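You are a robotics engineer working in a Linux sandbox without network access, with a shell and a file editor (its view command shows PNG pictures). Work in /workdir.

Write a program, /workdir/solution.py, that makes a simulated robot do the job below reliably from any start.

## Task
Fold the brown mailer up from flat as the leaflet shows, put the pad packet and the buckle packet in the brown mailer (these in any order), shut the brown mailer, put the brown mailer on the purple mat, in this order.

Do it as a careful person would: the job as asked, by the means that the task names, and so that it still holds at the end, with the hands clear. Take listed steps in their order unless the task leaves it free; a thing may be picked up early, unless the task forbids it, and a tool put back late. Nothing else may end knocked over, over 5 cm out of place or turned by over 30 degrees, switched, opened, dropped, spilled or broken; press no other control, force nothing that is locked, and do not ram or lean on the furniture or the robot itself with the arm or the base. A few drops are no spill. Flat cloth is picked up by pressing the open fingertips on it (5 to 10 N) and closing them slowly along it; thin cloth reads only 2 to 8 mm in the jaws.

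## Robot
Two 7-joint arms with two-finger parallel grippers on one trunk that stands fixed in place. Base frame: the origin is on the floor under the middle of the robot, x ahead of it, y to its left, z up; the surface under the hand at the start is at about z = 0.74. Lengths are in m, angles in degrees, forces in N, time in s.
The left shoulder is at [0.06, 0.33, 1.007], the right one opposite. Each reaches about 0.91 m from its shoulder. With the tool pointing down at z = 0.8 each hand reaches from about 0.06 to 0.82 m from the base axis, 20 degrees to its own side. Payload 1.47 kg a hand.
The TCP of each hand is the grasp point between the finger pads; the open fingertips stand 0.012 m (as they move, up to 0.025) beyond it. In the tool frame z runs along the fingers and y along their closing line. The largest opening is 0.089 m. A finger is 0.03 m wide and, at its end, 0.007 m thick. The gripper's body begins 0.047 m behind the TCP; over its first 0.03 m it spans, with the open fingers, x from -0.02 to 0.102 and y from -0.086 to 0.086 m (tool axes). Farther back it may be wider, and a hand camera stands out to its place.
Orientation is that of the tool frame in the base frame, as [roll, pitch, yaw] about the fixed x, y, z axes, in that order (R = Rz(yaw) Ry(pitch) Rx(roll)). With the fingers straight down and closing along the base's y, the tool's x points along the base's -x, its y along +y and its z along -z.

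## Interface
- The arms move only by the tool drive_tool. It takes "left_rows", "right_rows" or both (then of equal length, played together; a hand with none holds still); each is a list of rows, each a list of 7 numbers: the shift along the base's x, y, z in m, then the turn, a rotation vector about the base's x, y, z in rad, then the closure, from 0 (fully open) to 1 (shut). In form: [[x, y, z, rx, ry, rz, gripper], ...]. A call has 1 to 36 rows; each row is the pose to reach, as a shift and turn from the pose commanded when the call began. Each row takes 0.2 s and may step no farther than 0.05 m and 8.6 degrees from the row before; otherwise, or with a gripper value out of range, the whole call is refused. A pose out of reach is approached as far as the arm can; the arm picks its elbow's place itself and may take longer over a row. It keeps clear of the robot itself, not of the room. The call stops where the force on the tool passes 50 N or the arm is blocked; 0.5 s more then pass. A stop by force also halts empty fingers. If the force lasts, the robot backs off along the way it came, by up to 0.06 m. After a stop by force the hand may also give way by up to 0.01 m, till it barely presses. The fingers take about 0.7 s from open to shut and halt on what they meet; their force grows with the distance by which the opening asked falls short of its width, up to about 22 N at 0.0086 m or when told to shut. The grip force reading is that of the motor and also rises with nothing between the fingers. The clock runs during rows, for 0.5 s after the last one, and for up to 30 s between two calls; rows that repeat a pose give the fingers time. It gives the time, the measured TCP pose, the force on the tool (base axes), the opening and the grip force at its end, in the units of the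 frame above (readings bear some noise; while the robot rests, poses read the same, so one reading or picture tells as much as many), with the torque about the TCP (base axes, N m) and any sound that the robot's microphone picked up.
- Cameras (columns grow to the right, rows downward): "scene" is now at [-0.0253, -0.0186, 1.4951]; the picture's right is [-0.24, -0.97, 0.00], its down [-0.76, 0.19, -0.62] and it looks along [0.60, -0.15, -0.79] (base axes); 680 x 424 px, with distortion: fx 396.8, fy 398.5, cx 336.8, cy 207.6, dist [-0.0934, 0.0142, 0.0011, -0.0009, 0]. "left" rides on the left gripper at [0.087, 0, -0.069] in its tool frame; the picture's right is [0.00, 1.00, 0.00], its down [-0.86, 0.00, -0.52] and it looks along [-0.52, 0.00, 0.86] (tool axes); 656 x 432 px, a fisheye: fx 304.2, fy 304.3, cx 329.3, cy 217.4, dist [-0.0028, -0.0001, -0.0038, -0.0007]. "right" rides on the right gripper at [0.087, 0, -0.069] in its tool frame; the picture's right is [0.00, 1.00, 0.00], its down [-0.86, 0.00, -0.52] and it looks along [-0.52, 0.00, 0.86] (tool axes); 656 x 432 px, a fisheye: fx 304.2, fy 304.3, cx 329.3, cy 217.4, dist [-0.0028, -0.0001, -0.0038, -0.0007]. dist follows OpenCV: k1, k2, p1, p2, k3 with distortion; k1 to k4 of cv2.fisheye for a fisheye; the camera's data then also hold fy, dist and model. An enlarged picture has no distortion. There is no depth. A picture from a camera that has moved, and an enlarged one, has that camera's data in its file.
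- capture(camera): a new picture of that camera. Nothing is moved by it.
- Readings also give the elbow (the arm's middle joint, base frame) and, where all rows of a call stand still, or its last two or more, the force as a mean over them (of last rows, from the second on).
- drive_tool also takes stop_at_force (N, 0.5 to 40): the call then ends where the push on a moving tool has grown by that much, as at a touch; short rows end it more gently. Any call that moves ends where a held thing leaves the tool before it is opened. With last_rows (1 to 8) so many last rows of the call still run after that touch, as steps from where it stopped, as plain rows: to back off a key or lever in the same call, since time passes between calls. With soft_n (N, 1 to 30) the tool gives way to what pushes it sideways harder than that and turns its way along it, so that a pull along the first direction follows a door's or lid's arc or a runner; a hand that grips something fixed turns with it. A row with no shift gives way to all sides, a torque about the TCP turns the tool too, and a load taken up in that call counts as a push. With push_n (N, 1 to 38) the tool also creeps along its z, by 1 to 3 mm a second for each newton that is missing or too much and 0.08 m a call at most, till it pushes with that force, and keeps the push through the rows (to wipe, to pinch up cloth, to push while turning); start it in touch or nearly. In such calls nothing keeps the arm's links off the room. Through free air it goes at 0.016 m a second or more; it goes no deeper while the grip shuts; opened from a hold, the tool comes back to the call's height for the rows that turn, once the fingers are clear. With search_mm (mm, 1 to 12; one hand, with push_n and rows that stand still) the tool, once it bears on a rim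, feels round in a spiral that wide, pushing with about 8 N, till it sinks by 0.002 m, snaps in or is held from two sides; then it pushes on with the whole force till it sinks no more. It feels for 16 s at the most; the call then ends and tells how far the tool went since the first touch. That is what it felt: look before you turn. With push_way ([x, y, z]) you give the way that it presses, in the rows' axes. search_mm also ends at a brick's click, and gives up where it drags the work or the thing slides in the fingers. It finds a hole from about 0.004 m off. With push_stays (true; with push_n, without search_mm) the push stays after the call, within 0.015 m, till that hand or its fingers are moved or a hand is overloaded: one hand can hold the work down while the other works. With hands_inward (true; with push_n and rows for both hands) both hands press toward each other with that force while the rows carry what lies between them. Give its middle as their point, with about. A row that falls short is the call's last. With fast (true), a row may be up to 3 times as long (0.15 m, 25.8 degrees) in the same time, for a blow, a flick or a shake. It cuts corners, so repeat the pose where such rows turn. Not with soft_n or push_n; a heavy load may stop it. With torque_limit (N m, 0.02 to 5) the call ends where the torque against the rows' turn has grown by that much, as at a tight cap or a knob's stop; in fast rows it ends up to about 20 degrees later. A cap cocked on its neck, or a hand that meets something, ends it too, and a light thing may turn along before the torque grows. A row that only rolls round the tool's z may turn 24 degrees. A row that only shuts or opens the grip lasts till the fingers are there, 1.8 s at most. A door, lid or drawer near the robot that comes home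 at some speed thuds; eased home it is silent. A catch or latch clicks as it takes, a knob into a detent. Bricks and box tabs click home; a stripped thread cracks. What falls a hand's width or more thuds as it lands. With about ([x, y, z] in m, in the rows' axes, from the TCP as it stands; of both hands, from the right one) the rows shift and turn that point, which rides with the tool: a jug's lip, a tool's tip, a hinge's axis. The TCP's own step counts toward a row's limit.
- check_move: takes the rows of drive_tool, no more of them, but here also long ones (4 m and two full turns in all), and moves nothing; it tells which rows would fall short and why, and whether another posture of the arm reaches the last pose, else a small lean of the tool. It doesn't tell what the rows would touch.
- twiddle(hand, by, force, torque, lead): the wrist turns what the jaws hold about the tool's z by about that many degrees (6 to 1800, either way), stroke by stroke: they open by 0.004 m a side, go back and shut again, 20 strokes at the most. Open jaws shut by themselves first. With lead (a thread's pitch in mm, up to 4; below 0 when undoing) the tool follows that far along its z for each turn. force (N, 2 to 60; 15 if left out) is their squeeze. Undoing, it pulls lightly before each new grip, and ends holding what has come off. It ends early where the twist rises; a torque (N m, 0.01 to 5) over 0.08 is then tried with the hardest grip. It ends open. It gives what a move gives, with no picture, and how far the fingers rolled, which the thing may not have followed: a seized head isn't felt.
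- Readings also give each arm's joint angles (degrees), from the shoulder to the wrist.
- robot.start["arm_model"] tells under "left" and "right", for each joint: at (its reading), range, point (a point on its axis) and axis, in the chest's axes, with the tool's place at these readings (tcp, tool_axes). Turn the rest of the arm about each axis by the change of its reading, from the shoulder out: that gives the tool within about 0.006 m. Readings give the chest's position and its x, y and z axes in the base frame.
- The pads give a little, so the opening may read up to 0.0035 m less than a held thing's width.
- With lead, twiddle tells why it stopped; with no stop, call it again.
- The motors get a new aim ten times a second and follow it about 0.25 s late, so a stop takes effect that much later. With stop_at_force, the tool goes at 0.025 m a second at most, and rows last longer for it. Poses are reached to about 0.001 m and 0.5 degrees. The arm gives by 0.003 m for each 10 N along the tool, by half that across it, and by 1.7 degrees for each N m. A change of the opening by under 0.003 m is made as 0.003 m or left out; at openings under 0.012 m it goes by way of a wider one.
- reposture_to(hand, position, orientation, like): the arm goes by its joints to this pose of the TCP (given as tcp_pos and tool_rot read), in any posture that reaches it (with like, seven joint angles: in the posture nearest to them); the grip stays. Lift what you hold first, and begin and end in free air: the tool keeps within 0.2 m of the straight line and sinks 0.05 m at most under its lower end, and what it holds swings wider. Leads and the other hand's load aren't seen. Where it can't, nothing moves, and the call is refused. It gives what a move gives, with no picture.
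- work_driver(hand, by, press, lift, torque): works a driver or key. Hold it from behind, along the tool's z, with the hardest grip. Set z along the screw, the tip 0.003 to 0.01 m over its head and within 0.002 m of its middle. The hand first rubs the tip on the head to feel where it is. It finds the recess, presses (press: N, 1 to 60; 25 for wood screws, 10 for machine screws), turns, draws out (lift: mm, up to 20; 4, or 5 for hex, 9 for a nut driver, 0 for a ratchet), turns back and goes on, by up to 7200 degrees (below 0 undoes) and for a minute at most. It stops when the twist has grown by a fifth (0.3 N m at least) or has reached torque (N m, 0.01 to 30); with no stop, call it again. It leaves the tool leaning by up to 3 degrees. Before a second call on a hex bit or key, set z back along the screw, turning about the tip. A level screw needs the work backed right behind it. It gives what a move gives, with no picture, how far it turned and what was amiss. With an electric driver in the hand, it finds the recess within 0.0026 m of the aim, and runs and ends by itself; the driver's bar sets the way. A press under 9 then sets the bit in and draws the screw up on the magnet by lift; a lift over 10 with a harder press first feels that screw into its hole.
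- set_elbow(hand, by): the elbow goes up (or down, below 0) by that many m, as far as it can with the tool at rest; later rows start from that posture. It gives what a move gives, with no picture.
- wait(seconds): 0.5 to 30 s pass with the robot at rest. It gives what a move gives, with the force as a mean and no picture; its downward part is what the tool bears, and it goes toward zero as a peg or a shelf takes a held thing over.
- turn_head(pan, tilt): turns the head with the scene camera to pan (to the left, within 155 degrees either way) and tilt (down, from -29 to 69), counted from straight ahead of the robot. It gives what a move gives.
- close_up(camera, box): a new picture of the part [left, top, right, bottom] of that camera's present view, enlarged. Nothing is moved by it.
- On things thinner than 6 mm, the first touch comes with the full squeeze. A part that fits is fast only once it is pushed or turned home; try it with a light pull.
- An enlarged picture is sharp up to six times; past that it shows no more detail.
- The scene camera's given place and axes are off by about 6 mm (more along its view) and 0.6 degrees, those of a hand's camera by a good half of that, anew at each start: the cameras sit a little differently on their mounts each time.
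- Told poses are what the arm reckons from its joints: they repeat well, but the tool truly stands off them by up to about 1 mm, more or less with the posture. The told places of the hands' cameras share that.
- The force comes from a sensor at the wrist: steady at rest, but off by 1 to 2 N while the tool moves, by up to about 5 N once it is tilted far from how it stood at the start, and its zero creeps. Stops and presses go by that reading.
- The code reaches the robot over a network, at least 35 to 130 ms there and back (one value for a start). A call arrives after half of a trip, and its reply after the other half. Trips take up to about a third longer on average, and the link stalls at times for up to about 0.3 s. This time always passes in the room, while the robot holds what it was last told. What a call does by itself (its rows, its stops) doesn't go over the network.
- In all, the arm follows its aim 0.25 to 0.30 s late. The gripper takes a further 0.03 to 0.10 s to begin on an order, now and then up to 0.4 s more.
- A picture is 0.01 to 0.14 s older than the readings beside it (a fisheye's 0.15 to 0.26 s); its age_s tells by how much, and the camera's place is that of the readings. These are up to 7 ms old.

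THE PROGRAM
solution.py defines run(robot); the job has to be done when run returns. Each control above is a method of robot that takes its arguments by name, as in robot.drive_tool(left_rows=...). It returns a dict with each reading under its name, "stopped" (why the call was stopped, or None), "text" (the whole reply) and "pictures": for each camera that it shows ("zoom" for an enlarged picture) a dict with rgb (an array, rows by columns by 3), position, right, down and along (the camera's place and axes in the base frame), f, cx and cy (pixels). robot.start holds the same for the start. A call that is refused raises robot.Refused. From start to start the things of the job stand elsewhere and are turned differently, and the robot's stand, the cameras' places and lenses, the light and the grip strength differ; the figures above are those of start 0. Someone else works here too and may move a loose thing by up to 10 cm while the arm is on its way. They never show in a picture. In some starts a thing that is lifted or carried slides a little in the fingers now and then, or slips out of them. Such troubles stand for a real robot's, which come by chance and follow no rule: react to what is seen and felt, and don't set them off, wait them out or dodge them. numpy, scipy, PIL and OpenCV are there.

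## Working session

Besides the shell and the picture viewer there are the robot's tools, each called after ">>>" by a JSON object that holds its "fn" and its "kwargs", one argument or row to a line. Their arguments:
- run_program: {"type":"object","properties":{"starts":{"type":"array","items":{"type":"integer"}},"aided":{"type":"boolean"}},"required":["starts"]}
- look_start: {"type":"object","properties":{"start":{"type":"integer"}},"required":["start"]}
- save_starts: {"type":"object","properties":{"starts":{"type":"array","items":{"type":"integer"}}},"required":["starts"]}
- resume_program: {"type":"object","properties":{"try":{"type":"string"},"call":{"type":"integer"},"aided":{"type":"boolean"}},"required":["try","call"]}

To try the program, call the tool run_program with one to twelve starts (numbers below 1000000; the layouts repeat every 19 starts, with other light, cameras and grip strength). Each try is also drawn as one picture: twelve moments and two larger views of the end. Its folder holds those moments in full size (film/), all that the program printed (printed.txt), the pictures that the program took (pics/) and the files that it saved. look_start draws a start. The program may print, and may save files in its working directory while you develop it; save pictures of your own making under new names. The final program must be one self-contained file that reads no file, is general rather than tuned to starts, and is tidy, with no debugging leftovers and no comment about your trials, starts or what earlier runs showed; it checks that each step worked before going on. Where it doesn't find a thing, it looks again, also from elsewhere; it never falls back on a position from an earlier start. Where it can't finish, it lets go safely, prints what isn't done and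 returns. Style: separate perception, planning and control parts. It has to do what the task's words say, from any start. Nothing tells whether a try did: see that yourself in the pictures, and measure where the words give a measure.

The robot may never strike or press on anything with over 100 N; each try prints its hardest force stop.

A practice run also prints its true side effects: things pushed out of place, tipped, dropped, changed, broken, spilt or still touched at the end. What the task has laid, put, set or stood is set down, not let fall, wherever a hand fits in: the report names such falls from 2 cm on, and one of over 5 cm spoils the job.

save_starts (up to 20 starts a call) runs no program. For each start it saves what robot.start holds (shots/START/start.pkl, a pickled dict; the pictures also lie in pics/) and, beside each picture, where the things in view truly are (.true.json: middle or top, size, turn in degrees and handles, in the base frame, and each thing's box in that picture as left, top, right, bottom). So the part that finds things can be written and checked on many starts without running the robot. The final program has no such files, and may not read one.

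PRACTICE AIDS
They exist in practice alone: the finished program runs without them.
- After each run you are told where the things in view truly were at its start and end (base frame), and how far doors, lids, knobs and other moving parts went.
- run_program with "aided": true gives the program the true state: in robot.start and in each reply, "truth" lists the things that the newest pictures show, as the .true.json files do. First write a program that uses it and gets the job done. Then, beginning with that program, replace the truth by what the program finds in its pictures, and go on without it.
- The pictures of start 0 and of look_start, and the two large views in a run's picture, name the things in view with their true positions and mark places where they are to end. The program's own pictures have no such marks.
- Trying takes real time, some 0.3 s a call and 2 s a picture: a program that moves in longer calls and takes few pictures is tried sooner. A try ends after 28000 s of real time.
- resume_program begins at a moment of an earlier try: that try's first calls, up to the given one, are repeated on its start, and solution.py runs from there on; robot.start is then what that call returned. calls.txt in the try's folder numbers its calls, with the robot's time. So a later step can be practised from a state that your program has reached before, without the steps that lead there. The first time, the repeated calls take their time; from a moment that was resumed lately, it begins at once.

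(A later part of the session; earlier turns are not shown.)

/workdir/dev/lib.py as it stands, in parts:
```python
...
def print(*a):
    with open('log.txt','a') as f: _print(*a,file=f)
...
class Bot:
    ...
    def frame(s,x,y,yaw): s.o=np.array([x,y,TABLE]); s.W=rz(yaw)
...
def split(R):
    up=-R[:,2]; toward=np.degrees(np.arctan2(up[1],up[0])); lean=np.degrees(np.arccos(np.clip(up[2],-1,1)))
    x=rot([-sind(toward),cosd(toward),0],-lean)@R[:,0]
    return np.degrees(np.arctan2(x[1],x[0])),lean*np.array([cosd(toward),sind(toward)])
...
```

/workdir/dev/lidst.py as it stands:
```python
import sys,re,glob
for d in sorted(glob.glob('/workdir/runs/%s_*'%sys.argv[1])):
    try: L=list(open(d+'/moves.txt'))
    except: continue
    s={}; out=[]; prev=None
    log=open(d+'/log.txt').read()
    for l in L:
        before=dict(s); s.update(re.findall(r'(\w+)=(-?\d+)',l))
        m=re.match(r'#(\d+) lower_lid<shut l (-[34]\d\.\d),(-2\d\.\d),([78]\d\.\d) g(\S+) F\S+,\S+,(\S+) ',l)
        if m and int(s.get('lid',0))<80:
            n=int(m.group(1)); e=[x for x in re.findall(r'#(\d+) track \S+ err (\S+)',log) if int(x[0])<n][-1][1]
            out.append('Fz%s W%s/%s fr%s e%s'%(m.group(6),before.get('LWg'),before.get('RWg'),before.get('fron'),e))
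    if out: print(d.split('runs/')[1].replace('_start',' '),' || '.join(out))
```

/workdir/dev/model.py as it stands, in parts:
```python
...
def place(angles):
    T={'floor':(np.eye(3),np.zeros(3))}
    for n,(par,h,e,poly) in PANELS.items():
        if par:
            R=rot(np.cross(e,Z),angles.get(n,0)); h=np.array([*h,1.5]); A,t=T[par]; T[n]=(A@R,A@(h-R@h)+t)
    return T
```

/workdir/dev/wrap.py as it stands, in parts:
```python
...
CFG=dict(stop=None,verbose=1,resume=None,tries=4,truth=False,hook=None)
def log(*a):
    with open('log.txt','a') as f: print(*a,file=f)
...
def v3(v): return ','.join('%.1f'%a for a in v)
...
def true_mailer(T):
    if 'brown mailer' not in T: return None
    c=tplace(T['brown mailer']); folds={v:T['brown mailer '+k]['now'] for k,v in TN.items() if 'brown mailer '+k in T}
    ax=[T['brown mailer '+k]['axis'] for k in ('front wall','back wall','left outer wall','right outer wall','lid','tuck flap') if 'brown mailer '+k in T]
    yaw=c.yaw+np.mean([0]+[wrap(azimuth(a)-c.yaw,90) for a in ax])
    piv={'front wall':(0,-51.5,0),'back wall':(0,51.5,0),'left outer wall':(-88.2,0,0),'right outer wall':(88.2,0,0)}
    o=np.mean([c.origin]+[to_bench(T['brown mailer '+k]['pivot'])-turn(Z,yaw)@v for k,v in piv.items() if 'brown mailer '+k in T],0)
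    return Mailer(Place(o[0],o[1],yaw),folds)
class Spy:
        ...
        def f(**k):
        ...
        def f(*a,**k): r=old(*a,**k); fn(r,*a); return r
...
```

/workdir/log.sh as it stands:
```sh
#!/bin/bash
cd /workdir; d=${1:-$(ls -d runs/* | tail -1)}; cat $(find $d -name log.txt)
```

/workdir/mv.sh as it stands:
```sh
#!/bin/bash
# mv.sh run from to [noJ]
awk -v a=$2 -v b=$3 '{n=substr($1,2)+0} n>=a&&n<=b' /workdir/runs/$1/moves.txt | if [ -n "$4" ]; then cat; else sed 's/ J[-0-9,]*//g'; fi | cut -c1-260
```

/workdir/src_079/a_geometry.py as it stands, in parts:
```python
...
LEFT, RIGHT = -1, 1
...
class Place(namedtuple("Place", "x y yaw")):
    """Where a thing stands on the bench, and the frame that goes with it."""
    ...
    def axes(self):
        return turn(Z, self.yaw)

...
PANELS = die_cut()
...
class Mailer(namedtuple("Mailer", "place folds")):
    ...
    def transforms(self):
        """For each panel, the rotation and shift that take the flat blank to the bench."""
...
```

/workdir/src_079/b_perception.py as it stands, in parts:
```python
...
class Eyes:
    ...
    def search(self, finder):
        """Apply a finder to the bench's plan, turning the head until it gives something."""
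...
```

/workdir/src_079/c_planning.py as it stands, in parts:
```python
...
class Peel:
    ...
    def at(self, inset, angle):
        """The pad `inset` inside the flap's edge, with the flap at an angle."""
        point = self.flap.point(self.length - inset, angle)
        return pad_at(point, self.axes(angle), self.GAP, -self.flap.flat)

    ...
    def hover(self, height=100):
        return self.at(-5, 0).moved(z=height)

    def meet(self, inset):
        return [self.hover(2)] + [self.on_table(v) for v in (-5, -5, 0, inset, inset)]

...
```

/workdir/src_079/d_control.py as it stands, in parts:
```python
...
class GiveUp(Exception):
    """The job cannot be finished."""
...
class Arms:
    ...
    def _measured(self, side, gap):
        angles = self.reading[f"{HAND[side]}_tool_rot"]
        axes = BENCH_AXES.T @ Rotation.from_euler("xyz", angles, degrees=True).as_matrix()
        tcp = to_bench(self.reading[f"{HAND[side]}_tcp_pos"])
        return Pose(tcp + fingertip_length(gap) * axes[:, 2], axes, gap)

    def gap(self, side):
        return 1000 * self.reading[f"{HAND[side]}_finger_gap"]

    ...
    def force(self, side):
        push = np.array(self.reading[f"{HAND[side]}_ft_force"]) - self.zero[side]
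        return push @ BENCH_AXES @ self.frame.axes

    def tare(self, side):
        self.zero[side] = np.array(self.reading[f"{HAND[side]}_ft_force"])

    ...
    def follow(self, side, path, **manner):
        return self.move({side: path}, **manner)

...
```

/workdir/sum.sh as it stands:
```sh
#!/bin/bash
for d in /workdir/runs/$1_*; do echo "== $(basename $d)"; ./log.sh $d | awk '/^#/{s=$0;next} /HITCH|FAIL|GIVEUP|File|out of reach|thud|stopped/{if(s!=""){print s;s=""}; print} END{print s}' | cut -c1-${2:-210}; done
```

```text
truly, at the end (base frame, m): brown mailer middle [0.569, -0.449, 0.743], turned -89.0 degrees; pad packet middle [0.573, -0.422, 0.753], turned 1.0 degrees; brown mailer front wall middle [0.517, -0.45, 0.772], turned to 89.3 degrees (shut 90.0, open 0.0); brown mailer tuck flap middle [0.52, -0.45, 0.771], turned to 88.3 degrees (shut 90.0, open 0.0); brown mailer lid middle [0.569, -0.449, 0.798], turned to 91.2 degrees (shut 90.0, open 0.0); brown mailer left wall top middle [0.567, -0.364, 0.8], turned to 93.0 degrees (shut 90.0, open 0.0); brown mailer left front ear middle [0.538, -0.365, 0.771], turned to 89.6 degrees (shut 90.0, open 0.0); brown mailer right wall top middle [0.57, -0.534, 0.8], turned to 92.5 degrees (shut 90.0, open 0.0); brown mailer right front ear middle [0.541, -0.535, 0.771], turned to 89.6 degrees (shut 90.0, open 0.0); brown mailer left lid wing middle [0.568, -0.372, 0.778], turned to 88.9 degrees (shut 90.0, open 0.0); brown mailer left inner wall middle [0.567, -0.368, 0.772], turned to 86.3 degrees (shut 90.0, open 0.0); brown mailer left outer wall middle [0.567, -0.361, 0.772], turned to 89.5 degrees (shut 90.0, open 0.0); brown mailer right lid wing middle [0.571, -0.527, 0.778], turned to 88.9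 degrees (shut 90.0, open 0.0); brown mailer right inner wall middle [0.57, -0.531, 0.773], turned to 86.8 degrees (shut 90.0, open 0.0); brown mailer right outer wall middle [0.57, -0.538, 0.772], turned to 89.5 degrees (shut 90.0, open 0.0); brown mailer left back ear middle [0.596, -0.364, 0.77], turned to 89.5 degrees (shut 90.0, open 0.0)
truly, parts that move: brown mailer right inner wall turns from 90 (shut) to 0 (open) degrees: -0 at the start, -0 to 110.4 on the way, 86.8 at the end; brown mailer tuck flap turns from 90 (shut) to 0 (open) degrees: -0 at the start, -0.3 to 124.6 on the way, 88.3 at the end; brown mailer right wall top turns from 90 (shut) to 0 (open) degrees: -0 at the start, -0 to 94.2 on the way, 92.5 at the end; brown mailer right outer wall turns from 90 (shut) to 0 (open) degrees: -0 at the start, -0 to 90.5 on the way, 89.5 at the end; brown mailer right front ear turns from 90 (shut) to 0 (open) degrees: -0 at the start, -63.8 to 162.9 on the way, 89.6 at the end; brown mailer lid turns from 90 (shut) to 0 (open) degrees: -0 at the start, -15.1 to 91.3 on the way, 91.2 at the end; brown mailer right lid wing turns from 90 (shut) to 0 (open) degrees: 0 at the start, -8.6 to 153.6 on the way, 88.9 at the end; brown mailer right back ear turns from 90 (shut) to 0 (open) degrees: 0 at the start, -72.9 to 155.6 on the way, 89.5 at the end

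start 171: the program ran to its end; ended at 937 s after 435 calls; force stops 0; side effects: none; picture: runs/080_start171/film.png
truly, at the start (base frame, m): brown mailer middle [0.697, -0.086, 0.741], turned 92.0 degrees; pad packet middle [0.518, 0.122, 0.748], turned -80.0 degrees; brown mailer inside top [0.693, -0.086, 0.743], turned 92.0 degrees; buckle packet middle [0.478, 0.209, 0.748], turned -5.0 degrees; purple mat top [0.62, -0.45, 0.742], turned -90.0 degrees; brown mailer tuck flap middle [0.464, -0.094, 0.741], turned to -0.0 degrees (shut 90.0, open 0.0); brown mailer left lid wing middle [0.542, -0.189, 0.741], turned to 0.0 degrees (shut 90.0, open 0.0); brown mailer right lid wing middle [0.535, 0.006, 0.741], turned to 0.0 degrees (shut 90.0, open 0.0); brown mailer lid middle [0.539, -0.091, 0.741], turned to -0.0 degrees (shut 90.0, open 0.0); brown mailer right back ear middle [0.615, 0.019, 0.741], turned to 0.0 degrees (shut 90.0, open 0.0); brown mailer right inner wall middle [0.691, 0.094, 0.741], turned to -0.0 degrees (shut 90.0, open 0.0); brown mailer right wall top middle [0.692, 0.063, 0.741], turned to -0.0 degrees (shut 90.0, open 0.0); brown mailer left back ear middle [0.623, -0.196, 0.741], turned to 0.0 degrees (shut 90.0, open 0.0); brown mailer back wall middle [0.617, -0.089, 0.741], turned to -0.0 degrees (shut 90.0, open 0.0); brown mailer right outer wall middle [0.693, 0.031, 0.741], turned to -0.0 degrees (shut 90.0, open 0.0); brown mailer left outer wall middle [0.701, -0.203, 0.741], turned to -0.0 degrees (shut 90.0, open 0.0)
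truly, at the end (base frame, m): brown mailer middle [0.612, -0.439, 0.743], turned -89.0 degrees; pad packet middle [0.615, -0.413, 0.753], turned -179.0 degrees; brown mailer front wall middle [0.56, -0.44, 0.772], turned to 89.3 degrees (shut 90.0, open 0.0); brown mailer tuck flap middle [0.563, -0.44, 0.771], turned to 88.4 degrees (shut 90.0, open 0.0); brown mailer lid middle [0.613, -0.439, 0.798], turned to 91.2 degrees (shut 90.0, open 0.0); brown mailer left front ear middle [0.581, -0.354, 0.771], turned to 89.8 degrees (shut 90.0, open 0.0); brown mailer left wall top middle [0.611, -0.354, 0.8], turned to 92.7 degrees (shut 90.0, open 0.0); brown mailer right front ear middle [0.584, -0.524, 0.771], turned to 89.6 degrees (shut 90.0, open 0.0); brown mailer right wall top middle [0.614, -0.524, 0.8], turned to 92.7 degrees (shut 90.0, open 0.0); brown mailer left lid wing middle [0.612, -0.361, 0.778], turned to 88.9 degrees (shut 90.0, open 0.0); brown mailer left inner wall middle [0.611, -0.358, 0.772], turned to 86.5 degrees (shut 90.0, open 0.0); brown mailer left outer wall middle [0.61, -0.35, 0.772], turned to 89.5 degrees (shut 90.0, open 0.0); brown mailer right lid wing middle [0.615, -0.516, 0.778], turned to 88.9 degrees (shut 90.0, open 0.0); brown mailer right inner wall middle [0.614, -0.52, 0.772], turned to 86.5 degrees (shut 90.0, open 0.0); brown mailer right outer wall middle [0.614, -0.527, 0.772], turned to 89.5 degrees (shut 90.0, open 0.0); lamp box middle [0.51, 0.671, 0.761], turned -3.0 degrees
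truly, parts that move: brown mailer tuck flap turns from 90 (shut) to 0 (open) degrees: -0 at the start, -0.9 to 125.1 on the way, 88.4 at the end; brown mailer left lid wing turns from 90 (shut) to 0 (open) degrees: 0 at the start, 0 to 152.6 on the way, 88.9 at the end; brown mailer right lid wing turns from 90 (shut) to 0 (open) degrees: 0 at the start, -10.3 to 154 on the way, 88.9 at the end; brown mailer lid turns from 90 (shut) to 0 (open) degrees: -0 at the start, -5.4 to 91.3 on the way, 91.2 at the end; brown mailer right back ear turns from 90 (shut) to 0 (open) degrees: 0 at the start, -55.6 to 154.5 on the way, 89.5 at the end; brown mailer right inner wall turns from 90 (shut) to 0 (open) degrees: -0 at the start, -0 to 109.6 on the way, 86.5 at the end; brown mailer right wall top turns from 90 (shut) to 0 (open) degrees: -0 at the start, -0 to 94.6 on the way, 92.7 at the end; brown mailer left back ear turns from 90 (shut) to 0 (open) degrees: 0 at the start, -55.6 to 157.6 on the way, 89.5 at the end
```

```bash
cd /workdir; ./sum.sh 080 150; python3 dev/lidst.py 080
```

```text
== 080_start160
#22 t=36 real=57 lay the blank out
  #53 ['lay_out'] ['stopped in row 21 (right hand): the force on the tool passed its limit at 50 N (the readings are from after the stop); the command
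  #53 HITCH stopped in row 21 (right hand): the force on the tool passed its limit at 50 N (the readings are from after the stop); the commanded pose 
#88 t=172 real=285 fold the front wall up
  #103 HITCH the pad lost the flap's edge
  #125 HITCH the pad lost the flap's edge
  #149 HITCH the pad lost the flap's edge
  #172 HITCH the pad lost the flap's edge
  #194 HITCH the pad lost the flap's edge
  #218 HITCH the pad lost the flap's edge
#578 t=1180 real=2013 END
== 080_start161
#52 t=108 real=194 fold the front wall up
  #63 ['crack', 'fold_front'] ['stopped in row 5 (left hand): the force on the tool passed its limit at 50 N (the readings are from after the stop); t
  #63 HITCH stopped in row 5 (left hand): the force on the tool passed its limit at 50 N (the readings are from after the stop); the commanded pose is
  #85 HITCH the pad lost the flap's edge
#433 t=894 real=1617 END
== 080_start162
#268 t=560 real=1017 put the buckle packet in
  #283 HITCH the buckle packet has to be taken in another way
#407 t=829 real=1497 END
== 080_start163
#404 t=830 real=1483 END
== 080_start164
#97 t=221 real=400 fold the back wall up
  #116 HITCH the pad lost the flap's edge
#192 t=445 real=771 roll the right wall over
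  #212 ['roll_side'] ['stopped in row 10 (right hand): the held thing left the tool; the commanded pose is now the measured one']
#329 t=694 real=1256 put the pad packet in
  #336 HITCH the pad packet is not where it was
#441 t=907 real=1642 END
== 080_start165
#419 t=834 real=1510 END
== 080_start166
#301 t=617 real=1162 put the pad packet in
  #314 HITCH the pad packet has to be taken in another way
#420 t=844 real=1589 END
== 080_start167
#412 t=832 real=1551 END
== 080_start168
#401 t=833 real=1497 END
== 080_start169
#61 t=119 real=192 fold the front wall up
  #77 ['crack', 'fold_front'] ['stopped in row 3 (left hand): the force on the tool passed its limit at 50 N (the readings are from after the stop); t
  #77 HITCH stopped in row 3 (left hand): the force on the tool passed its limit at 50 N (the readings are from after the stop); the commanded pose is
#385 t=811 real=1447 shut the lid
  #395 ['lower_lid', 'shut'] ['stopped in row 23 (left hand): the held thing left the tool; the commanded pose is now the measured one']
#428 t=891 real=1570 END
== 080_start170
#385 t=838 real=1575 shut the lid
  #395 ['lower_lid', 'shut'] ['stopped in row 23 (left hand): the held thing left the tool; the commanded pose is now the measured one']
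#428 t=924 real=1703 END
== 080_start171
#435 t=936 real=1763 END
080 160 Fz3.1 W88/88 fr91 e-0.9,-0.7,-0.2
080 161 Fz3.8 W88/88 fr91 e-0.2,-0.8,0.1
080 162 Fz4.4 W88/90 fr91 e-1.4,-0.4,0.2
080 163 Fz2.2 W88/90 fr91 e-0.1,-0.8,0.1
080 164 Fz4.8 W88/89 fr91 e-0.2,-1.5,-0.4
080 165 Fz1.9 W88/89 fr90 e-0.2,-1.1,0.1
080 166 Fz3.6 W89/88 fr91 e0.7,-0.5,-0.3
080 167 Fz5.0 W88/88 fr91 e-0.1,-0.8,0.4
080 168 Fz3.9 W88/90 fr91 e-0.7,-0.8,0.6
080 169 Fz3.7 W88/91 fr91 e0.0,-1.2,-0.4
080 170 Fz3.4 W87/89 fr91 e-0.2,-1.0,0.3
080 171 Fz3.3 W88/90 fr91 e-0.1,-0.3,0.4
```

```bash
cd /workdir && ./mv.sh 080_start160 90 105 J; echo; ./mv.sh 080_start160 114 126; echo; ./mv.sh 080_start160 229 246; echo 161; ./mv.sh 080_start161 55 64 J;  ./mv.sh 080_start161 75 86; echo 169; ./mv.sh 080_start169 64 78 J
```

```text
#91 hold_down<fold_front l 11.9,24.4,83.5 g30.5 F-0.1,-0.2,-0.3 J-49,60,75,132,-11,32,-86 | 
#92 press<hold_down l 11.6,25.2,14.5 g30.5 F-2.1,-0.8,8.4 J-44,66,65,130,-14,27,-91 | 
#93 press<hold_down l 11.5,25.1,14.4 g30.5 F0.2,-0.2,16.9 J-44,66,65,130,-14,27,-91 | 
#94 press<hold_down l 12.4,24.3,14.1 g29.7 F-0.1,-1.6,23.5 J-44,67,65,130,-14,27,-92 | 
#96 repose<fold_front r 118.9,-83.9,111.7 g0.0 F0.0,-0.6,0.3 J9,-31,36,158,19,43,118 | 
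#97 crack<fold_front r 28.6,-84.3,11.8 g60.5 F0.0,-0.6,0.2 J-5,11,55,148,-36,25,170 | 
#98 crack<fold_front r 27.1,-76.0,3.9 g63.2 F0.6,-12.3,9.6 J-0,14,48,146,-37,25,169 | 
#99 crack<fold_front r 27.7,-74.2,3.9 g62.9 F2.5,-9.3,11.3 J0,14,47,146,-36,24,169 |  box 0.2,389.8,1.8
#100 crack<fold_front r 27.5,-73.5,4.0 g62.4 F0.6,-8.7,10.3 J1,13,47,146,-36,24,168 | 
#101 crack<fold_front r 28.3,-73.1,10.7 g61.6 F-1.3,-7.1,-0.5 J0,11,48,147,-34,25,167 | fron=6
#102 crack<fold_front r 29.3,-64.6,19.4 g60.5 F0.1,-0.6,0.1 J-1,10,49,146,-31,25,164 | fron=-0 box 0.6,391.4,2.2
#103 lift<crack r 29.6,-65.0,100.2 g60.5 F0.2,-0.5,0.2 J-4,-12,56,145,8,38,135 | 
#104 retreat<withdraw r 29.6,-76.2,188.9 g72.4 F0.2,-0.4,0.1 J3,-25,47,139,16,55,128 | 
#105 _wait_at<stand_aside r 253.9,-23.2,260.2 g72.4 F0.1,-0.7,0.0 J-3,-40,14,144,9,68,95 | 

#114 press<hold_down l 12.7,24.7,14.5 g28.4 F-0.7,-1.7,8.2 | 
#115 press<hold_down l 12.6,24.5,14.5 g28.9 F-0.5,0.8,18.6 | 
#116 press<hold_down l 12.6,24.4,14.3 g28.9 F0.0,-0.7,22.8 | 
#118 repose<fold_front r 118.0,-83.5,103.0 g72.4 F0.0,-0.3,0.1 | 
#119 crack<fold_front r 28.2,-83.7,12.1 g59.9 F-0.3,-0.5,0.4 | 
#120 crack<fold_front r 27.6,-75.3,3.6 g63.2 F0.4,-13.8,7.3 | 
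#121 crack<fold_front r 27.8,-75.0,3.6 g62.4 F1.2,-9.6,7.8 |  box 0.8,393.4,2.9
#122 crack<fold_front r 28.3,-74.2,3.8 g62.4 F1.0,-9.8,8.1 | 
#123 crack<fold_front r 28.2,-74.0,10.9 g61.6 F-0.7,-8.9,-0.8 | fron=7
#124 crack<fold_front r 28.5,-66.1,19.7 g59.9 F-0.1,-0.7,0.2 | fron=-0
#125 lift<crack r 28.2,-66.4,99.6 g59.9 F-0.1,-0.8,0.3 | 
#126 retreat<withdraw r 27.9,-77.0,188.8 g72.1 F0.1,-0.7,0.3 | 

#229 repose<lay_out l -180.5,471.1,99.6 g28.4 F-0.2,0.1,-0.3 | 
#230 repose<lay_out r 180.6,348.9,98.8 g72.4 F0.0,-0.6,-0.1 | 
#231 lay_out<fold_front l -180.4,471.5,29.5 g0.0 F0.6,-0.2,-0.3 r 180.4,348.3,29.4 g0.0 F-0.2,-0.7,0.1 | 
#233 lay_out<fold_front l -153.8,467.3,-0.1 g0.0 F1.3,-1.8,3.6 r 153.5,328.9,0.1 g0.0 F-1.2,0.4,3.0 |  box 0.2,402.6,1.8
#234 lay_out<fold_front l -170.6,484.0,29.5 g0.0 F0.5,-0.4,-0.1 r 170.4,312.7,28.8 g0.0 F-0.1,-0.9,0.0 | 
#235 _wait_at<clear_view l -430.1,350.0,250.2 g0.0 F-0.1,-0.5,-0.2 | 
#236 repose<_wait_at l -430.4,350.2,249.8 g0.0 F0.6,0.0,-0.3 | 
#237 _wait_at<clear_view r 429.8,350.4,249.7 g0.0 F-0.1,-0.8,0.1 | 
#238 repose<_wait_at r 430.3,350.0,250.1 g0.0 F0.0,-0.6,0.1 | 
#240 repose<hold_down l -58.1,14.7,133.2 g0.0 F0.5,0.0,-0.2 | 
#242 hold_down<fold_front l 11.8,24.5,82.9 g30.0 F0.3,0.0,-0.6 | 
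#243 press<hold_down l 12.6,24.4,14.6 g30.5 F-1.7,-1.6,8.2 | 
#244 press<hold_down l 12.4,24.2,14.5 g30.5 F2.0,0.6,15.4 | 
#245 press<hold_down l 13.3,24.4,14.0 g31.3 F-0.5,-2.0,24.4 | 
#246 press<hold_down l 13.3,24.4,14.0 g30.8 F0.0,-0.9,24.5 | 
161
#55 hold_down<fold_front l 11.7,24.2,82.7 g30.1 F1.2,-0.5,0.7 J-50,61,75,132,-11,32,-86 | 
#56 press<hold_down l 12.2,24.3,14.9 g30.4 F-0.1,-1.9,10.3 J-44,66,65,130,-15,26,-90 | 
#57 press<hold_down l 12.2,24.2,14.8 g30.4 F1.1,-0.3,19.8 J-44,67,65,130,-15,26,-90 | 
#58 press<hold_down l 12.1,24.2,14.8 g30.7 F0.1,-0.9,24.6 J-44,67,65,130,-15,26,-90 | 
#60 repose<fold_front r 119.4,-83.7,103.7 g0.0 F0.2,-0.1,-0.2 J0,-32,45,158,27,43,111 | 
#61 crack<fold_front r 28.8,-84.2,12.6 g60.5 F0.1,-0.1,0.2 J-61,-13,118,150,15,21,132 | 
#62 crack<fold_front r 28.4,-75.8,4.0 g62.9 F1.5,-11.4,6.8 J-70,-16,126,148,22,21,125 | 
#63 crack<fold_front r 29.3,-74.4,3.7 g60.5 F2.0,0.4,3.1 J-69,-16,125,148,22,21,125 |  box 0.0,393.0,2.2
#64 retreat<withdraw r 28.8,-85.0,92.6 g72.5 F0.5,0.2,0.0 J-61,18,113,146,-32,42,165 | 
#75 press<hold_down l 12.6,23.9,14.6 g30.1 F0.1,-1.1,20.1 | 
#76 press<hold_down l 12.5,24.0,14.5 g30.1 F1.2,-1.3,24.1 | 
#78 repose<fold_front r 119.0,-83.9,103.9 g72.5 F-0.1,0.1,0.3 | 
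#79 crack<fold_front r 29.2,-83.7,11.8 g59.5 F-0.1,-0.1,0.3 | 
#80 crack<fold_front r 28.0,-75.9,3.9 g62.3 F0.8,-12.2,8.9 | 
#81 crack<fold_front r 28.4,-74.1,3.8 g61.1 F1.3,-7.2,7.5 |  box 1.2,396.4,2.9
#82 crack<fold_front r 28.1,-72.6,4.1 g61.7 F-0.5,-8.1,7.0 |  box 1.8,397.8,3.4
#83 crack<fold_front r 28.4,-71.7,10.1 g61.1 F-1.8,-8.2,-1.0 | fron=6
#84 crack<fold_front r 29.0,-65.0,19.1 g59.5 F-0.1,-0.3,0.1 | fron=-0
#85 lift<crack r 29.0,-65.2,99.6 g59.5 F-0.2,0.3,-0.1 | 
#86 retreat<withdraw r 29.1,-76.3,189.0 g71.6 F-0.2,-0.3,0.0 | 
169
#64 hold_down<fold_front l 11.2,24.0,82.4 g30.0 F0.9,2.0,1.7 J-45,62,73,122,-10,40,-89 | 
#65 press<hold_down l 11.9,24.7,14.6 g30.0 F-0.9,1.5,10.8 J-40,68,65,121,-14,35,-93 | 
#66 press<hold_down l 11.9,24.7,14.4 g30.4 F0.6,2.1,19.4 J-40,68,65,121,-14,35,-94 | 
#67 press<hold_down l 12.0,24.9,14.3 g30.8 F-1.6,0.2,26.3 J-40,69,65,120,-13,35,-94 | 
#68 press<hold_down l 11.9,24.9,14.4 g30.8 F0.6,1.4,25.8 J-41,69,65,120,-14,35,-94 | 
#70 repose<fold_front r 119.5,-83.9,104.1 g0.0 F0.2,0.3,0.2 J-4,-27,47,155,22,41,116 | 
#71 crack<fold_front r 28.8,-84.2,12.4 g60.4 F-0.2,-0.3,0.1 J-9,18,56,142,-43,30,175 | 
#72 crack<fold_front r 27.6,-75.4,4.0 g62.3 F-0.8,-9.3,8.9 J-0,18,46,141,-40,28,171 | 
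#73 crack<fold_front r 28.0,-73.0,4.0 g62.3 F1.3,-8.8,8.8 J3,17,43,141,-37,27,169 |  box -1.8,422.4,-1.1
#74 crack<fold_front r 27.9,-72.1,3.9 g62.3 F0.5,-9.1,8.6 J4,17,42,141,-37,26,168 | 
#75 crack<fold_front r 27.8,-72.1,9.2 g61.6 F-1.9,-8.0,-0.8 J3,16,42,142,-36,27,168 | fron=5
#76 crack<fold_front r 28.8,-70.2,16.4 g61.6 F-2.1,-8.3,-1.6 J2,14,44,142,-33,28,165 | fron=12
#77 crack<fold_front r 29.1,-69.4,16.1 g60.0 F-0.3,1.4,0.4 J2,14,44,142,-33,27,165 | fron=0 box -0.8,424.8,0.0
#78 retreat<withdraw r 29.4,-79.4,105.4 g72.0 F0.2,0.5,0.1 J-3,-7,52,142,1,39,140 | 
```

```bash
cd /workdir && grep -n "^class Peel" -A66 src/c_planning.py; grep -n "^def work_place" -A26 src/c_planning.py
```

```text
116:class Peel:
117-    """Lifting a flap off the table by the friction of one pad on the flap's free edge.
118-
119-    Each of the `bites`, a small lift with a given force on the edge, leaves the edge a little
120-    higher on the pad. A lift to `crack` with the force `push` then breaks the fresh crease, while
121-    the pad moves in by `give` to follow a flap that bends.
122-    """
123-
124-    GAP, LEAN = 60, 7
125-
126-    def __init__(self, hinge, outward, length, camera, bites, crack, push, give):
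127-        self.flap = Flap(np.array([*hinge, HALF_CARD]), outward, Z)
128-        self.length, self.camera = length, camera
129-        self.bites, self.crack, self.push, self.give = bites, crack, push, give
130-
131-    def axes(self, angle):
132-        x = turn(np.cross(self.flap.flat, Z), angle) @ heading(self.camera)
133-        z = -self.flap.along(90 - self.LEAN)
134-        z = unit(z - x * (x @ z))
135-        return np.stack([x, np.cross(z, x), z], 1)
136-
137-    def at(self, inset, angle):
138-        """The pad `inset` inside the flap's edge, with the flap at an angle."""
139-        point = self.flap.point(self.length - inset, angle)
140-        return pad_at(point, self.axes(angle), self.GAP, -self.flap.flat)
141-
142-    def on_table(self, inset):
143-        return self.at(inset, 0).moved(z=-1.5)
144-
145-    def under(self, angle, overlap, inset):
146-        """The flap's edge resting `overlap` up the pad."""
147-        pose = self.at(0, angle)
148-        return pose.moved(*(overlap * pose.axes[:, 2] - inset * self.flap.flat))
149-
150-    def hover(self, height=100):
151-        return self.at(-5, 0).moved(z=height)
152-
153-    def meet(self, inset):
154-        return [self.hover(2)] + [self.on_table(v) for v in (-5, -5, 0, inset, inset)]
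155-
156-    def bite(self, inset, angle):
157-        shares = (0.15, 0.3, 0.45, 0.6, 0.8, 1, 1, 1, 1, 1, 1, 0.7, 0.5, 0.3)
158-        more = self.give * (angle - 12) / 17
159-        return ([self.on_table(inset)] * 2 + [self.at(inset + more * s, angle * s) for s in shares]
160-                + [self.at(inset / 2, angle * 0.15), self.at(-4, angle * 0.1), self.at(-5, 1)]
161-                + [self.on_table(v) for v in (-5, -4, 0, inset, inset)])
162-
163-    def lift(self, inset, quarter):
164-        return [self.at(inset + self.give * share / 4, self.crack * (quarter + share) / 4)
165-                for share in (0.25, 0.5, 0.75, 1)]
166-
167-    def lower(self, inset):
168-        insets = *(inset * np.array([1, 1, 0.9, 0.8, 0.6, 0.3, 0])), -5
169-        angles = self.crack * np.array([1, 1, 0.8, 0.6, 0.45, 0.3, 0.25, 0.2])
170-        return [self.at(v, a) for v, a in zip(insets, angles)]
171-
172-    def engage(self, inset):
173-        return [self.under(3.5, 6, -7)] * 3 + [self.under(4, 6, v) for v in (-2, inset, inset)]
174-
175-    def raise_to(self, end, inset):
176-        return [self.under(a, 6 + max(0, a - 32) / 5, inset * cosd(a))
177-                for a in (4, *np.linspace(4, end, 22))]
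178-
179-
180-# --- Moving the blank ---------------------------------------------------------------------------
181-
182-NOTCH, NOTCH_ANGLE = np.array([132, 53, 0]), 24
186:def work_place(mat, free_depth, table_front):
187-    """Where the blank is folded: squarely before the robot, clear of mat and leaflet.
188-
189-    On a far table its front wall overhangs well, so that no pad catches on the table's edge.
190-    """
191-    y = min(USUAL_PLACE.y, free_depth - 282)
192-    if table_front > 320:
193-        y = np.clip(y, table_front + 66, table_front + 88)
194-    return Place(min(0, mat.x - MAT_SIZE[0] / 2 - 235), y, 0)
195-
196-
197-def tray_place(free_depth):
198-    """With its lid up the tray needs less room, and can stand where the arms are not cramped."""
199-    return Place(0, min(USUAL_PLACE.y, free_depth - 205), 0)
200-
201-
202-def turning_point(goal, free_depth, table_front):
203-    """Where the blank has room to turn about its centre."""
204-    y = min(max(goal.y + BLANK_CENTRE[1], table_front + 170), free_depth - BLANK_RADIUS - 20)
205-    return np.array([goal.x - 10, y, 0])
206-
207-
208-def notch_pose(side, place, diagonal, play):
209-    """Shut fingers that bear lightly on the table, in the notch between an ear and a side flap."""
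210-    x_way = side * np.sign(cosd(place.yaw + diagonal * NOTCH_ANGLE))
211-    signs = np.array([x_way, x_way * diagonal, 0])
212-    corner = place.outward(signs * NOTCH)
```

```bash
cd /workdir && cat > dev/fc.py <<'EOF'
import sys,re,glob
rows=[]
for d in sorted(glob.glob('/workdir/runs/%s_*'%sys.argv[1])):
    try: L=list(open(d+'/moves.txt'))
    except: continue
    box=None; cur=None; fr=0; hold=None; att=[]
    for l in L:
        b=re.search(r'box (\S+),(\S+),(\S+)',l); f=re.search(r'fron=(-?\d+)',l)
        if f: fr=int(f[1])
        if 'press<hold_down' in l: hold=l.split()[5].split(',')[-1]
        m=re.match(r'#(\d+) crack<fold_front r (\S+),(\S+),(\S+) g(\S+) F(\S+),(\S+),(\S+) J(\S+)',l)
        if m:
            if cur is None: cur=dict(y0=box,rows=[],hold=hold); att.append(cur)
            if b: box=float(b[2])
            cur['rows'].append((float(m[3]),float(m[4]),float(m[7]),float(m[8]),fr)); cur['y1']=box
        else:
            cur=None
            if b: box=float(b[2])
    n=int(d.split('start')[1].split('_')[0])
    for k,a in enumerate(att):
        r=a['rows']; ok=len(r)>=9 and r[-1][4]>5
        q=[x for x in r[2:] if x[1]>7.5][:1]
        rows.append((a['y0'],'%s L%d y%.0f h%s Fz%.0f fr%s q%s sl%.1f %s'%(d.split('runs/')[1].replace('_start',':'),n%19,a['y0'],a['hold'][:2],r[1][3] if len(r)>1 else 0,r[3][4] if len(r)>3 else '-','%.0f/%d'%(-q[0][2],q[0][4]) if q else '-',a['y1']-a['y0'],'' if ok else 'FAIL')))
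rows.sort()
out=[r[1] for r in rows]
h=(len(out)+1)//2
for a,b in zip(out[:h],out[h:]+['']): print(a.ljust(52),b)
EOF
python3 dev/fc.py "0[78][04589]"
```

```text
070:65 L8 y388 h30 Fz6 fr8 q8/8 sl1.6 FAIL           074:109 L14 y433 h22 Fz5 fr10 q7/10 sl4.2 FAIL
075:122 L8 y388 h24 Fz6 fr3 q8/10 sl2.8              078:143 L10 y433 h24 Fz3 fr2 q9/11 sl3.8 
080:160 L8 y388 h23 Fz10 fr0 q7/6 sl3.8 FAIL         075:115 L1 y434 h23 Fz1 fr2 q7/11 sl5.8 
080:161 L9 y390 h24 Fz7 fr- q- sl3.4 FAIL            075:120 L6 y434 h24 Fz4 fr4 q6/13 sl2.8 
078:142 L9 y390 h24 Fz10 fr2 q8/9 sl3.4              079:158 L6 y434 h22 Fz2 fr0 q9/11 sl3.8 
079:142 L9 y391 h22 Fz7 fr2 q8/8 sl7.2               078:149 L16 y434 h24 Fz3 fr2 q6/11 sl2.4 
074:103 L8 y391 h23 Fz8 fr7 q6/7 sl6.3 FAIL          074:111 L16 y434 h25 Fz2 fr9 q8/9 sl1.8 FAIL
080:160 L8 y391 h22 Fz7 fr0 q9/7 sl2.0 FAIL          075:118 L4 y434 h24 Fz2 fr2 q8/10 sl4.0 
075:123 L9 y392 h23 Fz9 fr2 q8/8 sl5.3               080:163 L11 y434 h23 Fz4 fr3 q7/13 sl2.0 
080:161 L9 y393 h24 Fz9 fr0 q8/6 sl4.8 FAIL          074:106 L11 y435 h23 Fz2 fr9 q8/9 sl4.8 FAIL
080:160 L8 y393 h22 Fz11 fr0 q7/6 sl4.4 FAIL         079:156 L4 y435 h25 Fz4 fr3 q6/12 sl4.4 
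074:103 L8 y397 h23 Fz11 fr15 q5/15 sl2.4 FAIL       075:129 L15 y441 h24 Fz8 fr0 q8/6 sl3.8 FAIL
080:160 L8 y398 h22 Fz12 fr0 q8/6 sl4.0 FAIL         080:167 L15 y442 h24 Fz10 fr0 q8/6 sl5.8 
080:161 L9 y398 h25 Fz11 fr2 q9/9 sl3.8              074:110 L15 y443 h24 Fz10 fr6 q8/6 sl3.3 FAIL
080:160 L8 y402 h25 Fz12 fr0 q9/6 sl2.0 FAIL         078:148 L15 y443 h20 Fz7 fr3 q8/8 sl3.8 
080:160 L8 y403 h24 Fz10 fr0 q8/7 sl3.8              074:91 L15 y444 h25 Fz11 fr7 q7/7 sl3.4 FAIL
080:160 L8 y404 h25 Fz13 fr0 q9/6 sl3.2 FAIL         075:129 L15 y445 h23 Fz7 fr0 q7/6 sl3.6 FAIL
074:93 L17 y419 h23 Fz8 fr7 q8/7 sl4.5 FAIL          074:110 L15 y446 h25 Fz7 fr6 q8/6 sl3.2 FAIL
078:150 L17 y419 h22 Fz9 fr0 q8/7 sl4.3              078:152 L0 y449 h25 Fz1 fr3 q7/12 sl1.8 
080:169 L17 y420 h25 Fz9 fr0 q8/5 sl4.7 FAIL         080:164 L12 y449 h22 Fz0 fr2 q8/11 sl3.2 
075:112 L17 y422 h23 Fz7 fr0 q8/7 sl3.8              075:129 L15 y449 h24 Fz10 fr2 q8/8 sl4.4 
074:93 L17 y424 h23 Fz9 fr12 q6/12 sl4.0 FAIL        070:72 L15 y449 h28 Fz10 fr7 q8/7 sl1.8 FAIL
080:169 L17 y425 h24 Fz8 fr0 q8/7 sl2.4              078:133 L0 y451 h24 Fz0 fr3 q8/12 sl4.4 
070:74 L17 y426 h29 Fz10 fr7 q8/7 sl1.4 FAIL         079:133 L0 y452 h24 Fz-0 fr2 q6/11 sl6.6 
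080:168 L16 y430 h23 Fz4 fr2 q7/10 sl4.2             070:70 L13 y459 h26 Fz9 fr6 q9/6 sl3.6 FAIL
070:60 L3 y431 h27 Fz2 fr8 q10/8 sl1.6 FAIL          075:119 L5 y460 h23 Fz10 fr0 q7/6 sl3.6 
070:63 L6 y431 h30 Fz3 fr9 q8/9 sl2.2 FAIL           078:146 L13 y461 h24 Fz8 fr2 q8/8 sl3.4 
070:71 L14 y431 h28 Fz2 fr9 q9/9 sl1.8 FAIL          074:108 L13 y461 h23 Fz7 fr7 q8/7 sl3.2 FAIL
079:153 L1 y431 h24 Fz2 fr4 q6/13 sl3.4              079:146 L13 y461 h24 Fz8 fr2 q8/8 sl3.8 
070:68 L11 y431 h29 Fz2 fr9 q8/9 sl1.8 FAIL          080:165 L13 y461 h23 Fz7 fr2 q8/8 sl4.2 
074:105 L10 y431 h24 Fz4 fr9 q7/9 sl4.2 FAIL         079:157 L5 y462 h23 Fz8 fr0 q8/7 sl4.0 
078:147 L14 y431 h22 Fz2 fr3 q6/12 sl3.8             070:64 L7 y463 h30 Fz2 fr8 q9/8 sl1.4 FAIL
075:117 L3 y432 h25 Fz2 fr3 q8/12 sl3.6              074:107 L12 y465 h22 Fz1 fr9 q8/9 sl3.6 FAIL
078:151 L18 y432 h25 Fz4 fr2 q6/12 sl3.0             079:145 L12 y465 h23 Fz2 fr2 q8/10 sl4.0 
080:166 L14 y432 h23 Fz2 fr3 q6/11 sl6.8             080:171 L0 y465 h25 Fz3 fr2 q8/11 sl4.0 
080:170 L18 y432 h23 Fz2 fr3 q6/12 sl4.0             070:69 L12 y465 h27 Fz2 fr9 q9/9 sl1.8 FAIL
070:73 L16 y432 h28 Fz4 fr9 q9/9 sl1.6 FAIL          078:145 L12 y465 h24 Fz2 fr3 q8/12 sl1.8 
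074:113 L18 y432 h24 Fz3 fr9 q7/9 sl2.0 FAIL         075:121 L7 y466 h23 Fz1 fr2 q7/10 sl6.8 
079:144 L11 y432 h24 Fz2 fr3 q7/12 sl3.4             079:159 L7 y466 h26 Fz2 fr2 q8/10 sl3.8 
079:155 L3 y432 h25 Fz2 fr2 q9/10 sl6.0              074:88 L12 y466 h23 Fz1 fr8 q9/8 sl3.4 FAIL
080:162 L10 y433 h24 Fz4 fr3 q8/11 sl4.0             075:114 L0 y466 h23 Fz2 fr2 q8/11 sl3.6 
078:144 L11 y433 h24 Fz2 fr3 q8/12 sl2.2             075:116 L2 y466 h25 Fz2 fr3 q8/11 sl2.2 
070:67 L10 y433 h28 Fz4 fr9 q8/9 sl1.4 FAIL          079:154 L2 y469 h25 Fz3 fr3 q8/11 sl1.6 
```

```bash
cd /workdir; echo; cat dev/hook_peel.py; ls dev/hook.py 2>/dev/null; grep -n "def pad_at" -A10 src/c_planning.py; grep -n "def finger_reach" -A10 src/c_planning.py
```

```text
def _hook(job,spy):
    A=job.arms
    def ov(tag):
        m=true_mailer(spy.all); ax,sh=(p[list(PANELS).index('right wing')] for p in m.transforms())
        q=A._measured(RIGHT,A.gap(RIGHT)); y=q.axes[:,1]*np.sign(q.axes[1,1]); o=[]
        for k in (-12,12):
            e=(q.tip+y*q.gap/2+k*q.axes[:,0]-sh)@ax; o.append('x%.0f under %.1f in %.1f'%(e[0],-e[2],-(e[:2]-(77,203))@unit(np.array([17,48.]))))
        log(tag,o,'F',v3(A.force(RIGHT)),'b %.1f l %.1f w %.1f'%(m.folds['back'],m.folds['lid'],m.folds['right wing']))
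    def crack(side,peel):
        A.follow(side,[peel.hover(50),peel.hover(8)]); A.tare(side); inset=.9*peel.push
        A.follow(side,peel.meet(inset),step=8); ov('meet')
        inset+=np.clip((peel.push+1-A.force(side)@peel.flap.flat)/1.5,-2,4)
        b=peel.bite(inset)
        A.follow(side,b[:9]); ov('top'); A.follow(side,b[11:]); ov('bite')
        A.follow(side,[peel.at(inset,a) for a in (2,4,7,10)]); ov('10')
        A.wait(2); ov('wait')
        A.follow(side,[peel.at(inset+.5,a) for a in (12,14,16)]); ov('16')
        A.wait(2); ov('wait')
        A.follow(side,[peel.at(inset+1.5,a) for a in (18,20)]); ov('20')
        A.wait(1); ov('wait')
        for a in (22,24,26,28):
            A.follow(side,[peel.at(inset+2.5,a)]); ov(a)
        raise GiveUp('x')
    A.crack=crack
CFG['hook']=_hook
86:def pad_at(point, axes, gap, facing):
87-    """The pose in which the pad that faces the given way has its lower edge at a point."""
88-    closing = axes[:, 1] * np.sign(axes[:, 1] @ facing)
89-    return Pose(np.asarray(point) + closing * gap / 2, axes, gap)
90-
91-
92-def pads_at(first, second, camera):
93-    """The pose in which the lower edges of the two pads are at two points."""
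94-    apart = np.subtract(second, first)
95-    y = unit(apart)
96-    x = unit(heading(camera) - y * (heading(camera) @ y))
80:def finger_reach(axes, way, gap=0):
81-    """How far the fingertips stand out from the point between them, along a way."""
82-    x, y, z = axes.T @ way
83-    return 12 * abs(x) + (6 + gap / 2) * abs(y) + 3 * np.hypot(x, z) - 3 * z
84-
85-
86-def pad_at(point, axes, gap, facing):
87-    """The pose in which the pad that faces the given way has its lower edge at a point."""
88-    closing = axes[:, 1] * np.sign(axes[:, 1] @ facing)
89-    return Pose(np.asarray(point) + closing * gap / 2, axes, gap)
90-
```

```bash
cd /workdir && cat > dev/hook.py <<'EOF'

def _hook(job,spy):
    A=job.arms
    def ov(tag):
        m=true_mailer(spy.all); ax,sh=(p[list(PANELS).index('front')] for p in m.transforms())
        q=A._measured(RIGHT,A.gap(RIGHT)); y=-q.axes[:,1]*np.sign(q.axes[1,1]); o=[]
        for k in (-12,12):
            e=(q.tip+y*q.gap/2+k*q.axes[:,0]-sh)@ax; o.append('u%.1f i%.1f'%(-e[2],e[1]+108.5))
        log(tag,*o,'F',v3(A.force(RIGHT)),'L',v3(A.force(LEFT)),'fr %.1f y %.1f yaw %.1f'%(m.folds['front'],m.place.y,m.place.yaw)); return m.folds['front']
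    def crack(side,peel):
        for push,pause in ((11,1),(7,1),(14,1)):
            A.frame=Place(A.frame.x,A.frame.y,A.frame.yaw)
            A.follow(side,[peel.hover(50),peel.hover(8)]); A.tare(side); inset=push-1.6
            A.follow(side,peel.meet(inset),step=3); ov('meet %d'%push)
            for a in (2,4,6,8,10,12,14,16,18,20,23,26):
                A.follow(side,[peel.at(inset,a)]); f=ov(a)
                if a>8 and f<1: break
                inset+=np.clip((push-A.force(side)@peel.flap.flat)/1.8,-1,2)
            else: raise GiveUp('ok')
            A.follow(side,[peel.hover(30)])
        raise GiveUp('x')
    A.crack=crack
CFG['hook']=_hook
EOF
./mk "truth=False,tries=2" 080_start160 "front wall"
```

```text
resume at call 88
```

>>> {"fn": "resume_program", "kwargs": {
  "try": "080_start160",
  "call": 88,
  "aided": true
}}

```text
start 160: the program ran to its end; ended at 202 s after 24 calls; force stops 1, the hardest at 50 N; side effects: spares box is still touched; spares box front is still touched; picture: runs/081_start160/film.png
truly, at the start (base frame, m): brown mailer middle [0.43, -0.156, 0.742], turned -60.0 degrees; pad packet middle [0.345, 0.15, 0.748], turned 4.0 degrees; brown mailer inside top [0.434, -0.154, 0.743], turned -60.0 degrees; buckle packet middle [0.55, 0.197, 0.748], turned -36.0 degrees; purple mat top [0.47, -0.45, 0.742], turned -90.0 degrees; brown mailer left inner wall middle [0.34, 0.0, 0.742], turned to 0.0 degrees (shut 90.0, open 0.0); brown mailer left wall top middle [0.355, -0.027, 0.742], turned to 0.0 degrees (shut 90.0, open 0.0); brown mailer left back ear middle [0.444, -0.024, 0.742], turned to 0.0 degrees (shut 90.0, open 0.0); brown mailer left outer wall middle [0.371, -0.055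, 0.742], turned to 0.0 degrees (shut 90.0, open 0.0); brown mailer right front ear middle [0.416, -0.288, 0.742], turned to -0.0 degrees (shut 90.0, open 0.0); brown mailer left lid wing middle [0.518, 0.008, 0.742], turned to 0.0 degrees (shut 90.0, open 0.0); brown mailer front wall middle [0.361, -0.196, 0.742], turned to -0.0 degrees (shut 90.0, open 0.0); brown mailer right outer wall middle [0.489, -0.257, 0.742], turned to 1.1 degrees (shut 90.0, open 0.0); brown mailer right wall top middle [0.505, -0.285, 0.743], turned to 0.0 degrees (shut 90.0, open 0.0); brown mailer left front ear middle [0.308, -0.102, 0.742], turned to 0.0 degrees (shut 90.0, open 0.0); brown mailer right inner wall middle [0.52, -0.311, 0.743], turned to 0.0 degrees (shut 90.0, open 0.0)
truly, at the end (base frame, m): brown mailer middle [0.393, 0.001, 0.741], turned -88.0 degrees; pad packet middle [0.468, 0.286, 0.748], turned 4.0 degrees; brown mailer inside top [0.397, 0.001, 0.743], turned -88.0 degrees; buckle packet middle [0.59, 0.332, 0.748], turned -36.0 degrees; purple mat top [0.47, -0.45, 0.742], turned -90.0 degrees; brown mailer front wall middle [0.314, -0.002, 0.75], turned to 17.0 degrees (shut 90.0, open 0.0); brown mailer back wall middle [0.473, 0.004, 0.742], turned to 0.1 degrees (shut 90.0, open 0.0); brown mailer right front ear middle [0.32, -0.11, 0.749], turned to 0.1 degrees (shut 90.0, open 0.0); brown mailer left back ear middle [0.467, 0.111, 0.742], turned to 0.1 degrees (shut 90.0, open 0.0); brown mailer left outer wall middle [0.388, 0.117, 0.742], turned to 0.3 degrees (shut 90.0, open 0.0); brown mailer right outer wall middle [0.397, -0.116, 0.742], turned to 0.1 degrees (shut 90.0, open 0.0); brown mailer right back ear middle [0.475, -0.104, 0.742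], turned to 0.1 degrees (shut 90.0, open 0.0); brown mailer lid middle [0.551, 0.007, 0.742], turned to -0.0 degrees (shut 90.0, open 0.0); brown mailer left front ear middle [0.311, 0.105, 0.749], turned to 0.0 degrees (shut 90.0, open 0.0); brown mailer left wall top middle [0.387, 0.149, 0.742], turned to 0.0 degrees (shut 90.0, open 0.0); brown mailer right wall top middle [0.399, -0.148, 0.742], turned to 0.2 degrees (shut 90.0, open 0.0)
truly, parts that move: brown mailer left inner wall turns from 90 (shut) to 0 (open) degrees: 0 at the start, 0 to 0 on the way, 0 at the end; brown mailer left wall top turns from 90 (shut) to 0 (open) degrees: 0 at the start, 0 to 0 on the way, 0 at the end; brown mailer left back ear turns from 90 (shut) to 0 (open) degrees: 0 at the start, 0 to 0.6 on the way, 0.1 at the end; brown mailer left outer wall turns from 90 (shut) to 0 (open) degrees: 0 at the start, 0 to 0.3 on the way, 0.3 at the end; brown mailer right front ear turns from 90 (shut) to 0 (open) degrees: -0 at the start, -0 to 0.1 on the way, 0.1 at the end; brown mailer left lid wing turns from 90 (shut) to 0 (open) degrees: 0 at the start, 0 to 0.1 on the way, 0.1 at the end; brown mailer front wall turns from 90 (shut) to 0 (open) degrees: -0 at the start, -0 to 17 on the way, 17 at the end; brown mailer right outer wall turns from 90 (shut) to 0 (open) degrees: 1.1 at the start, -0 to 1.2 on the way, 0.1 at the end
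```

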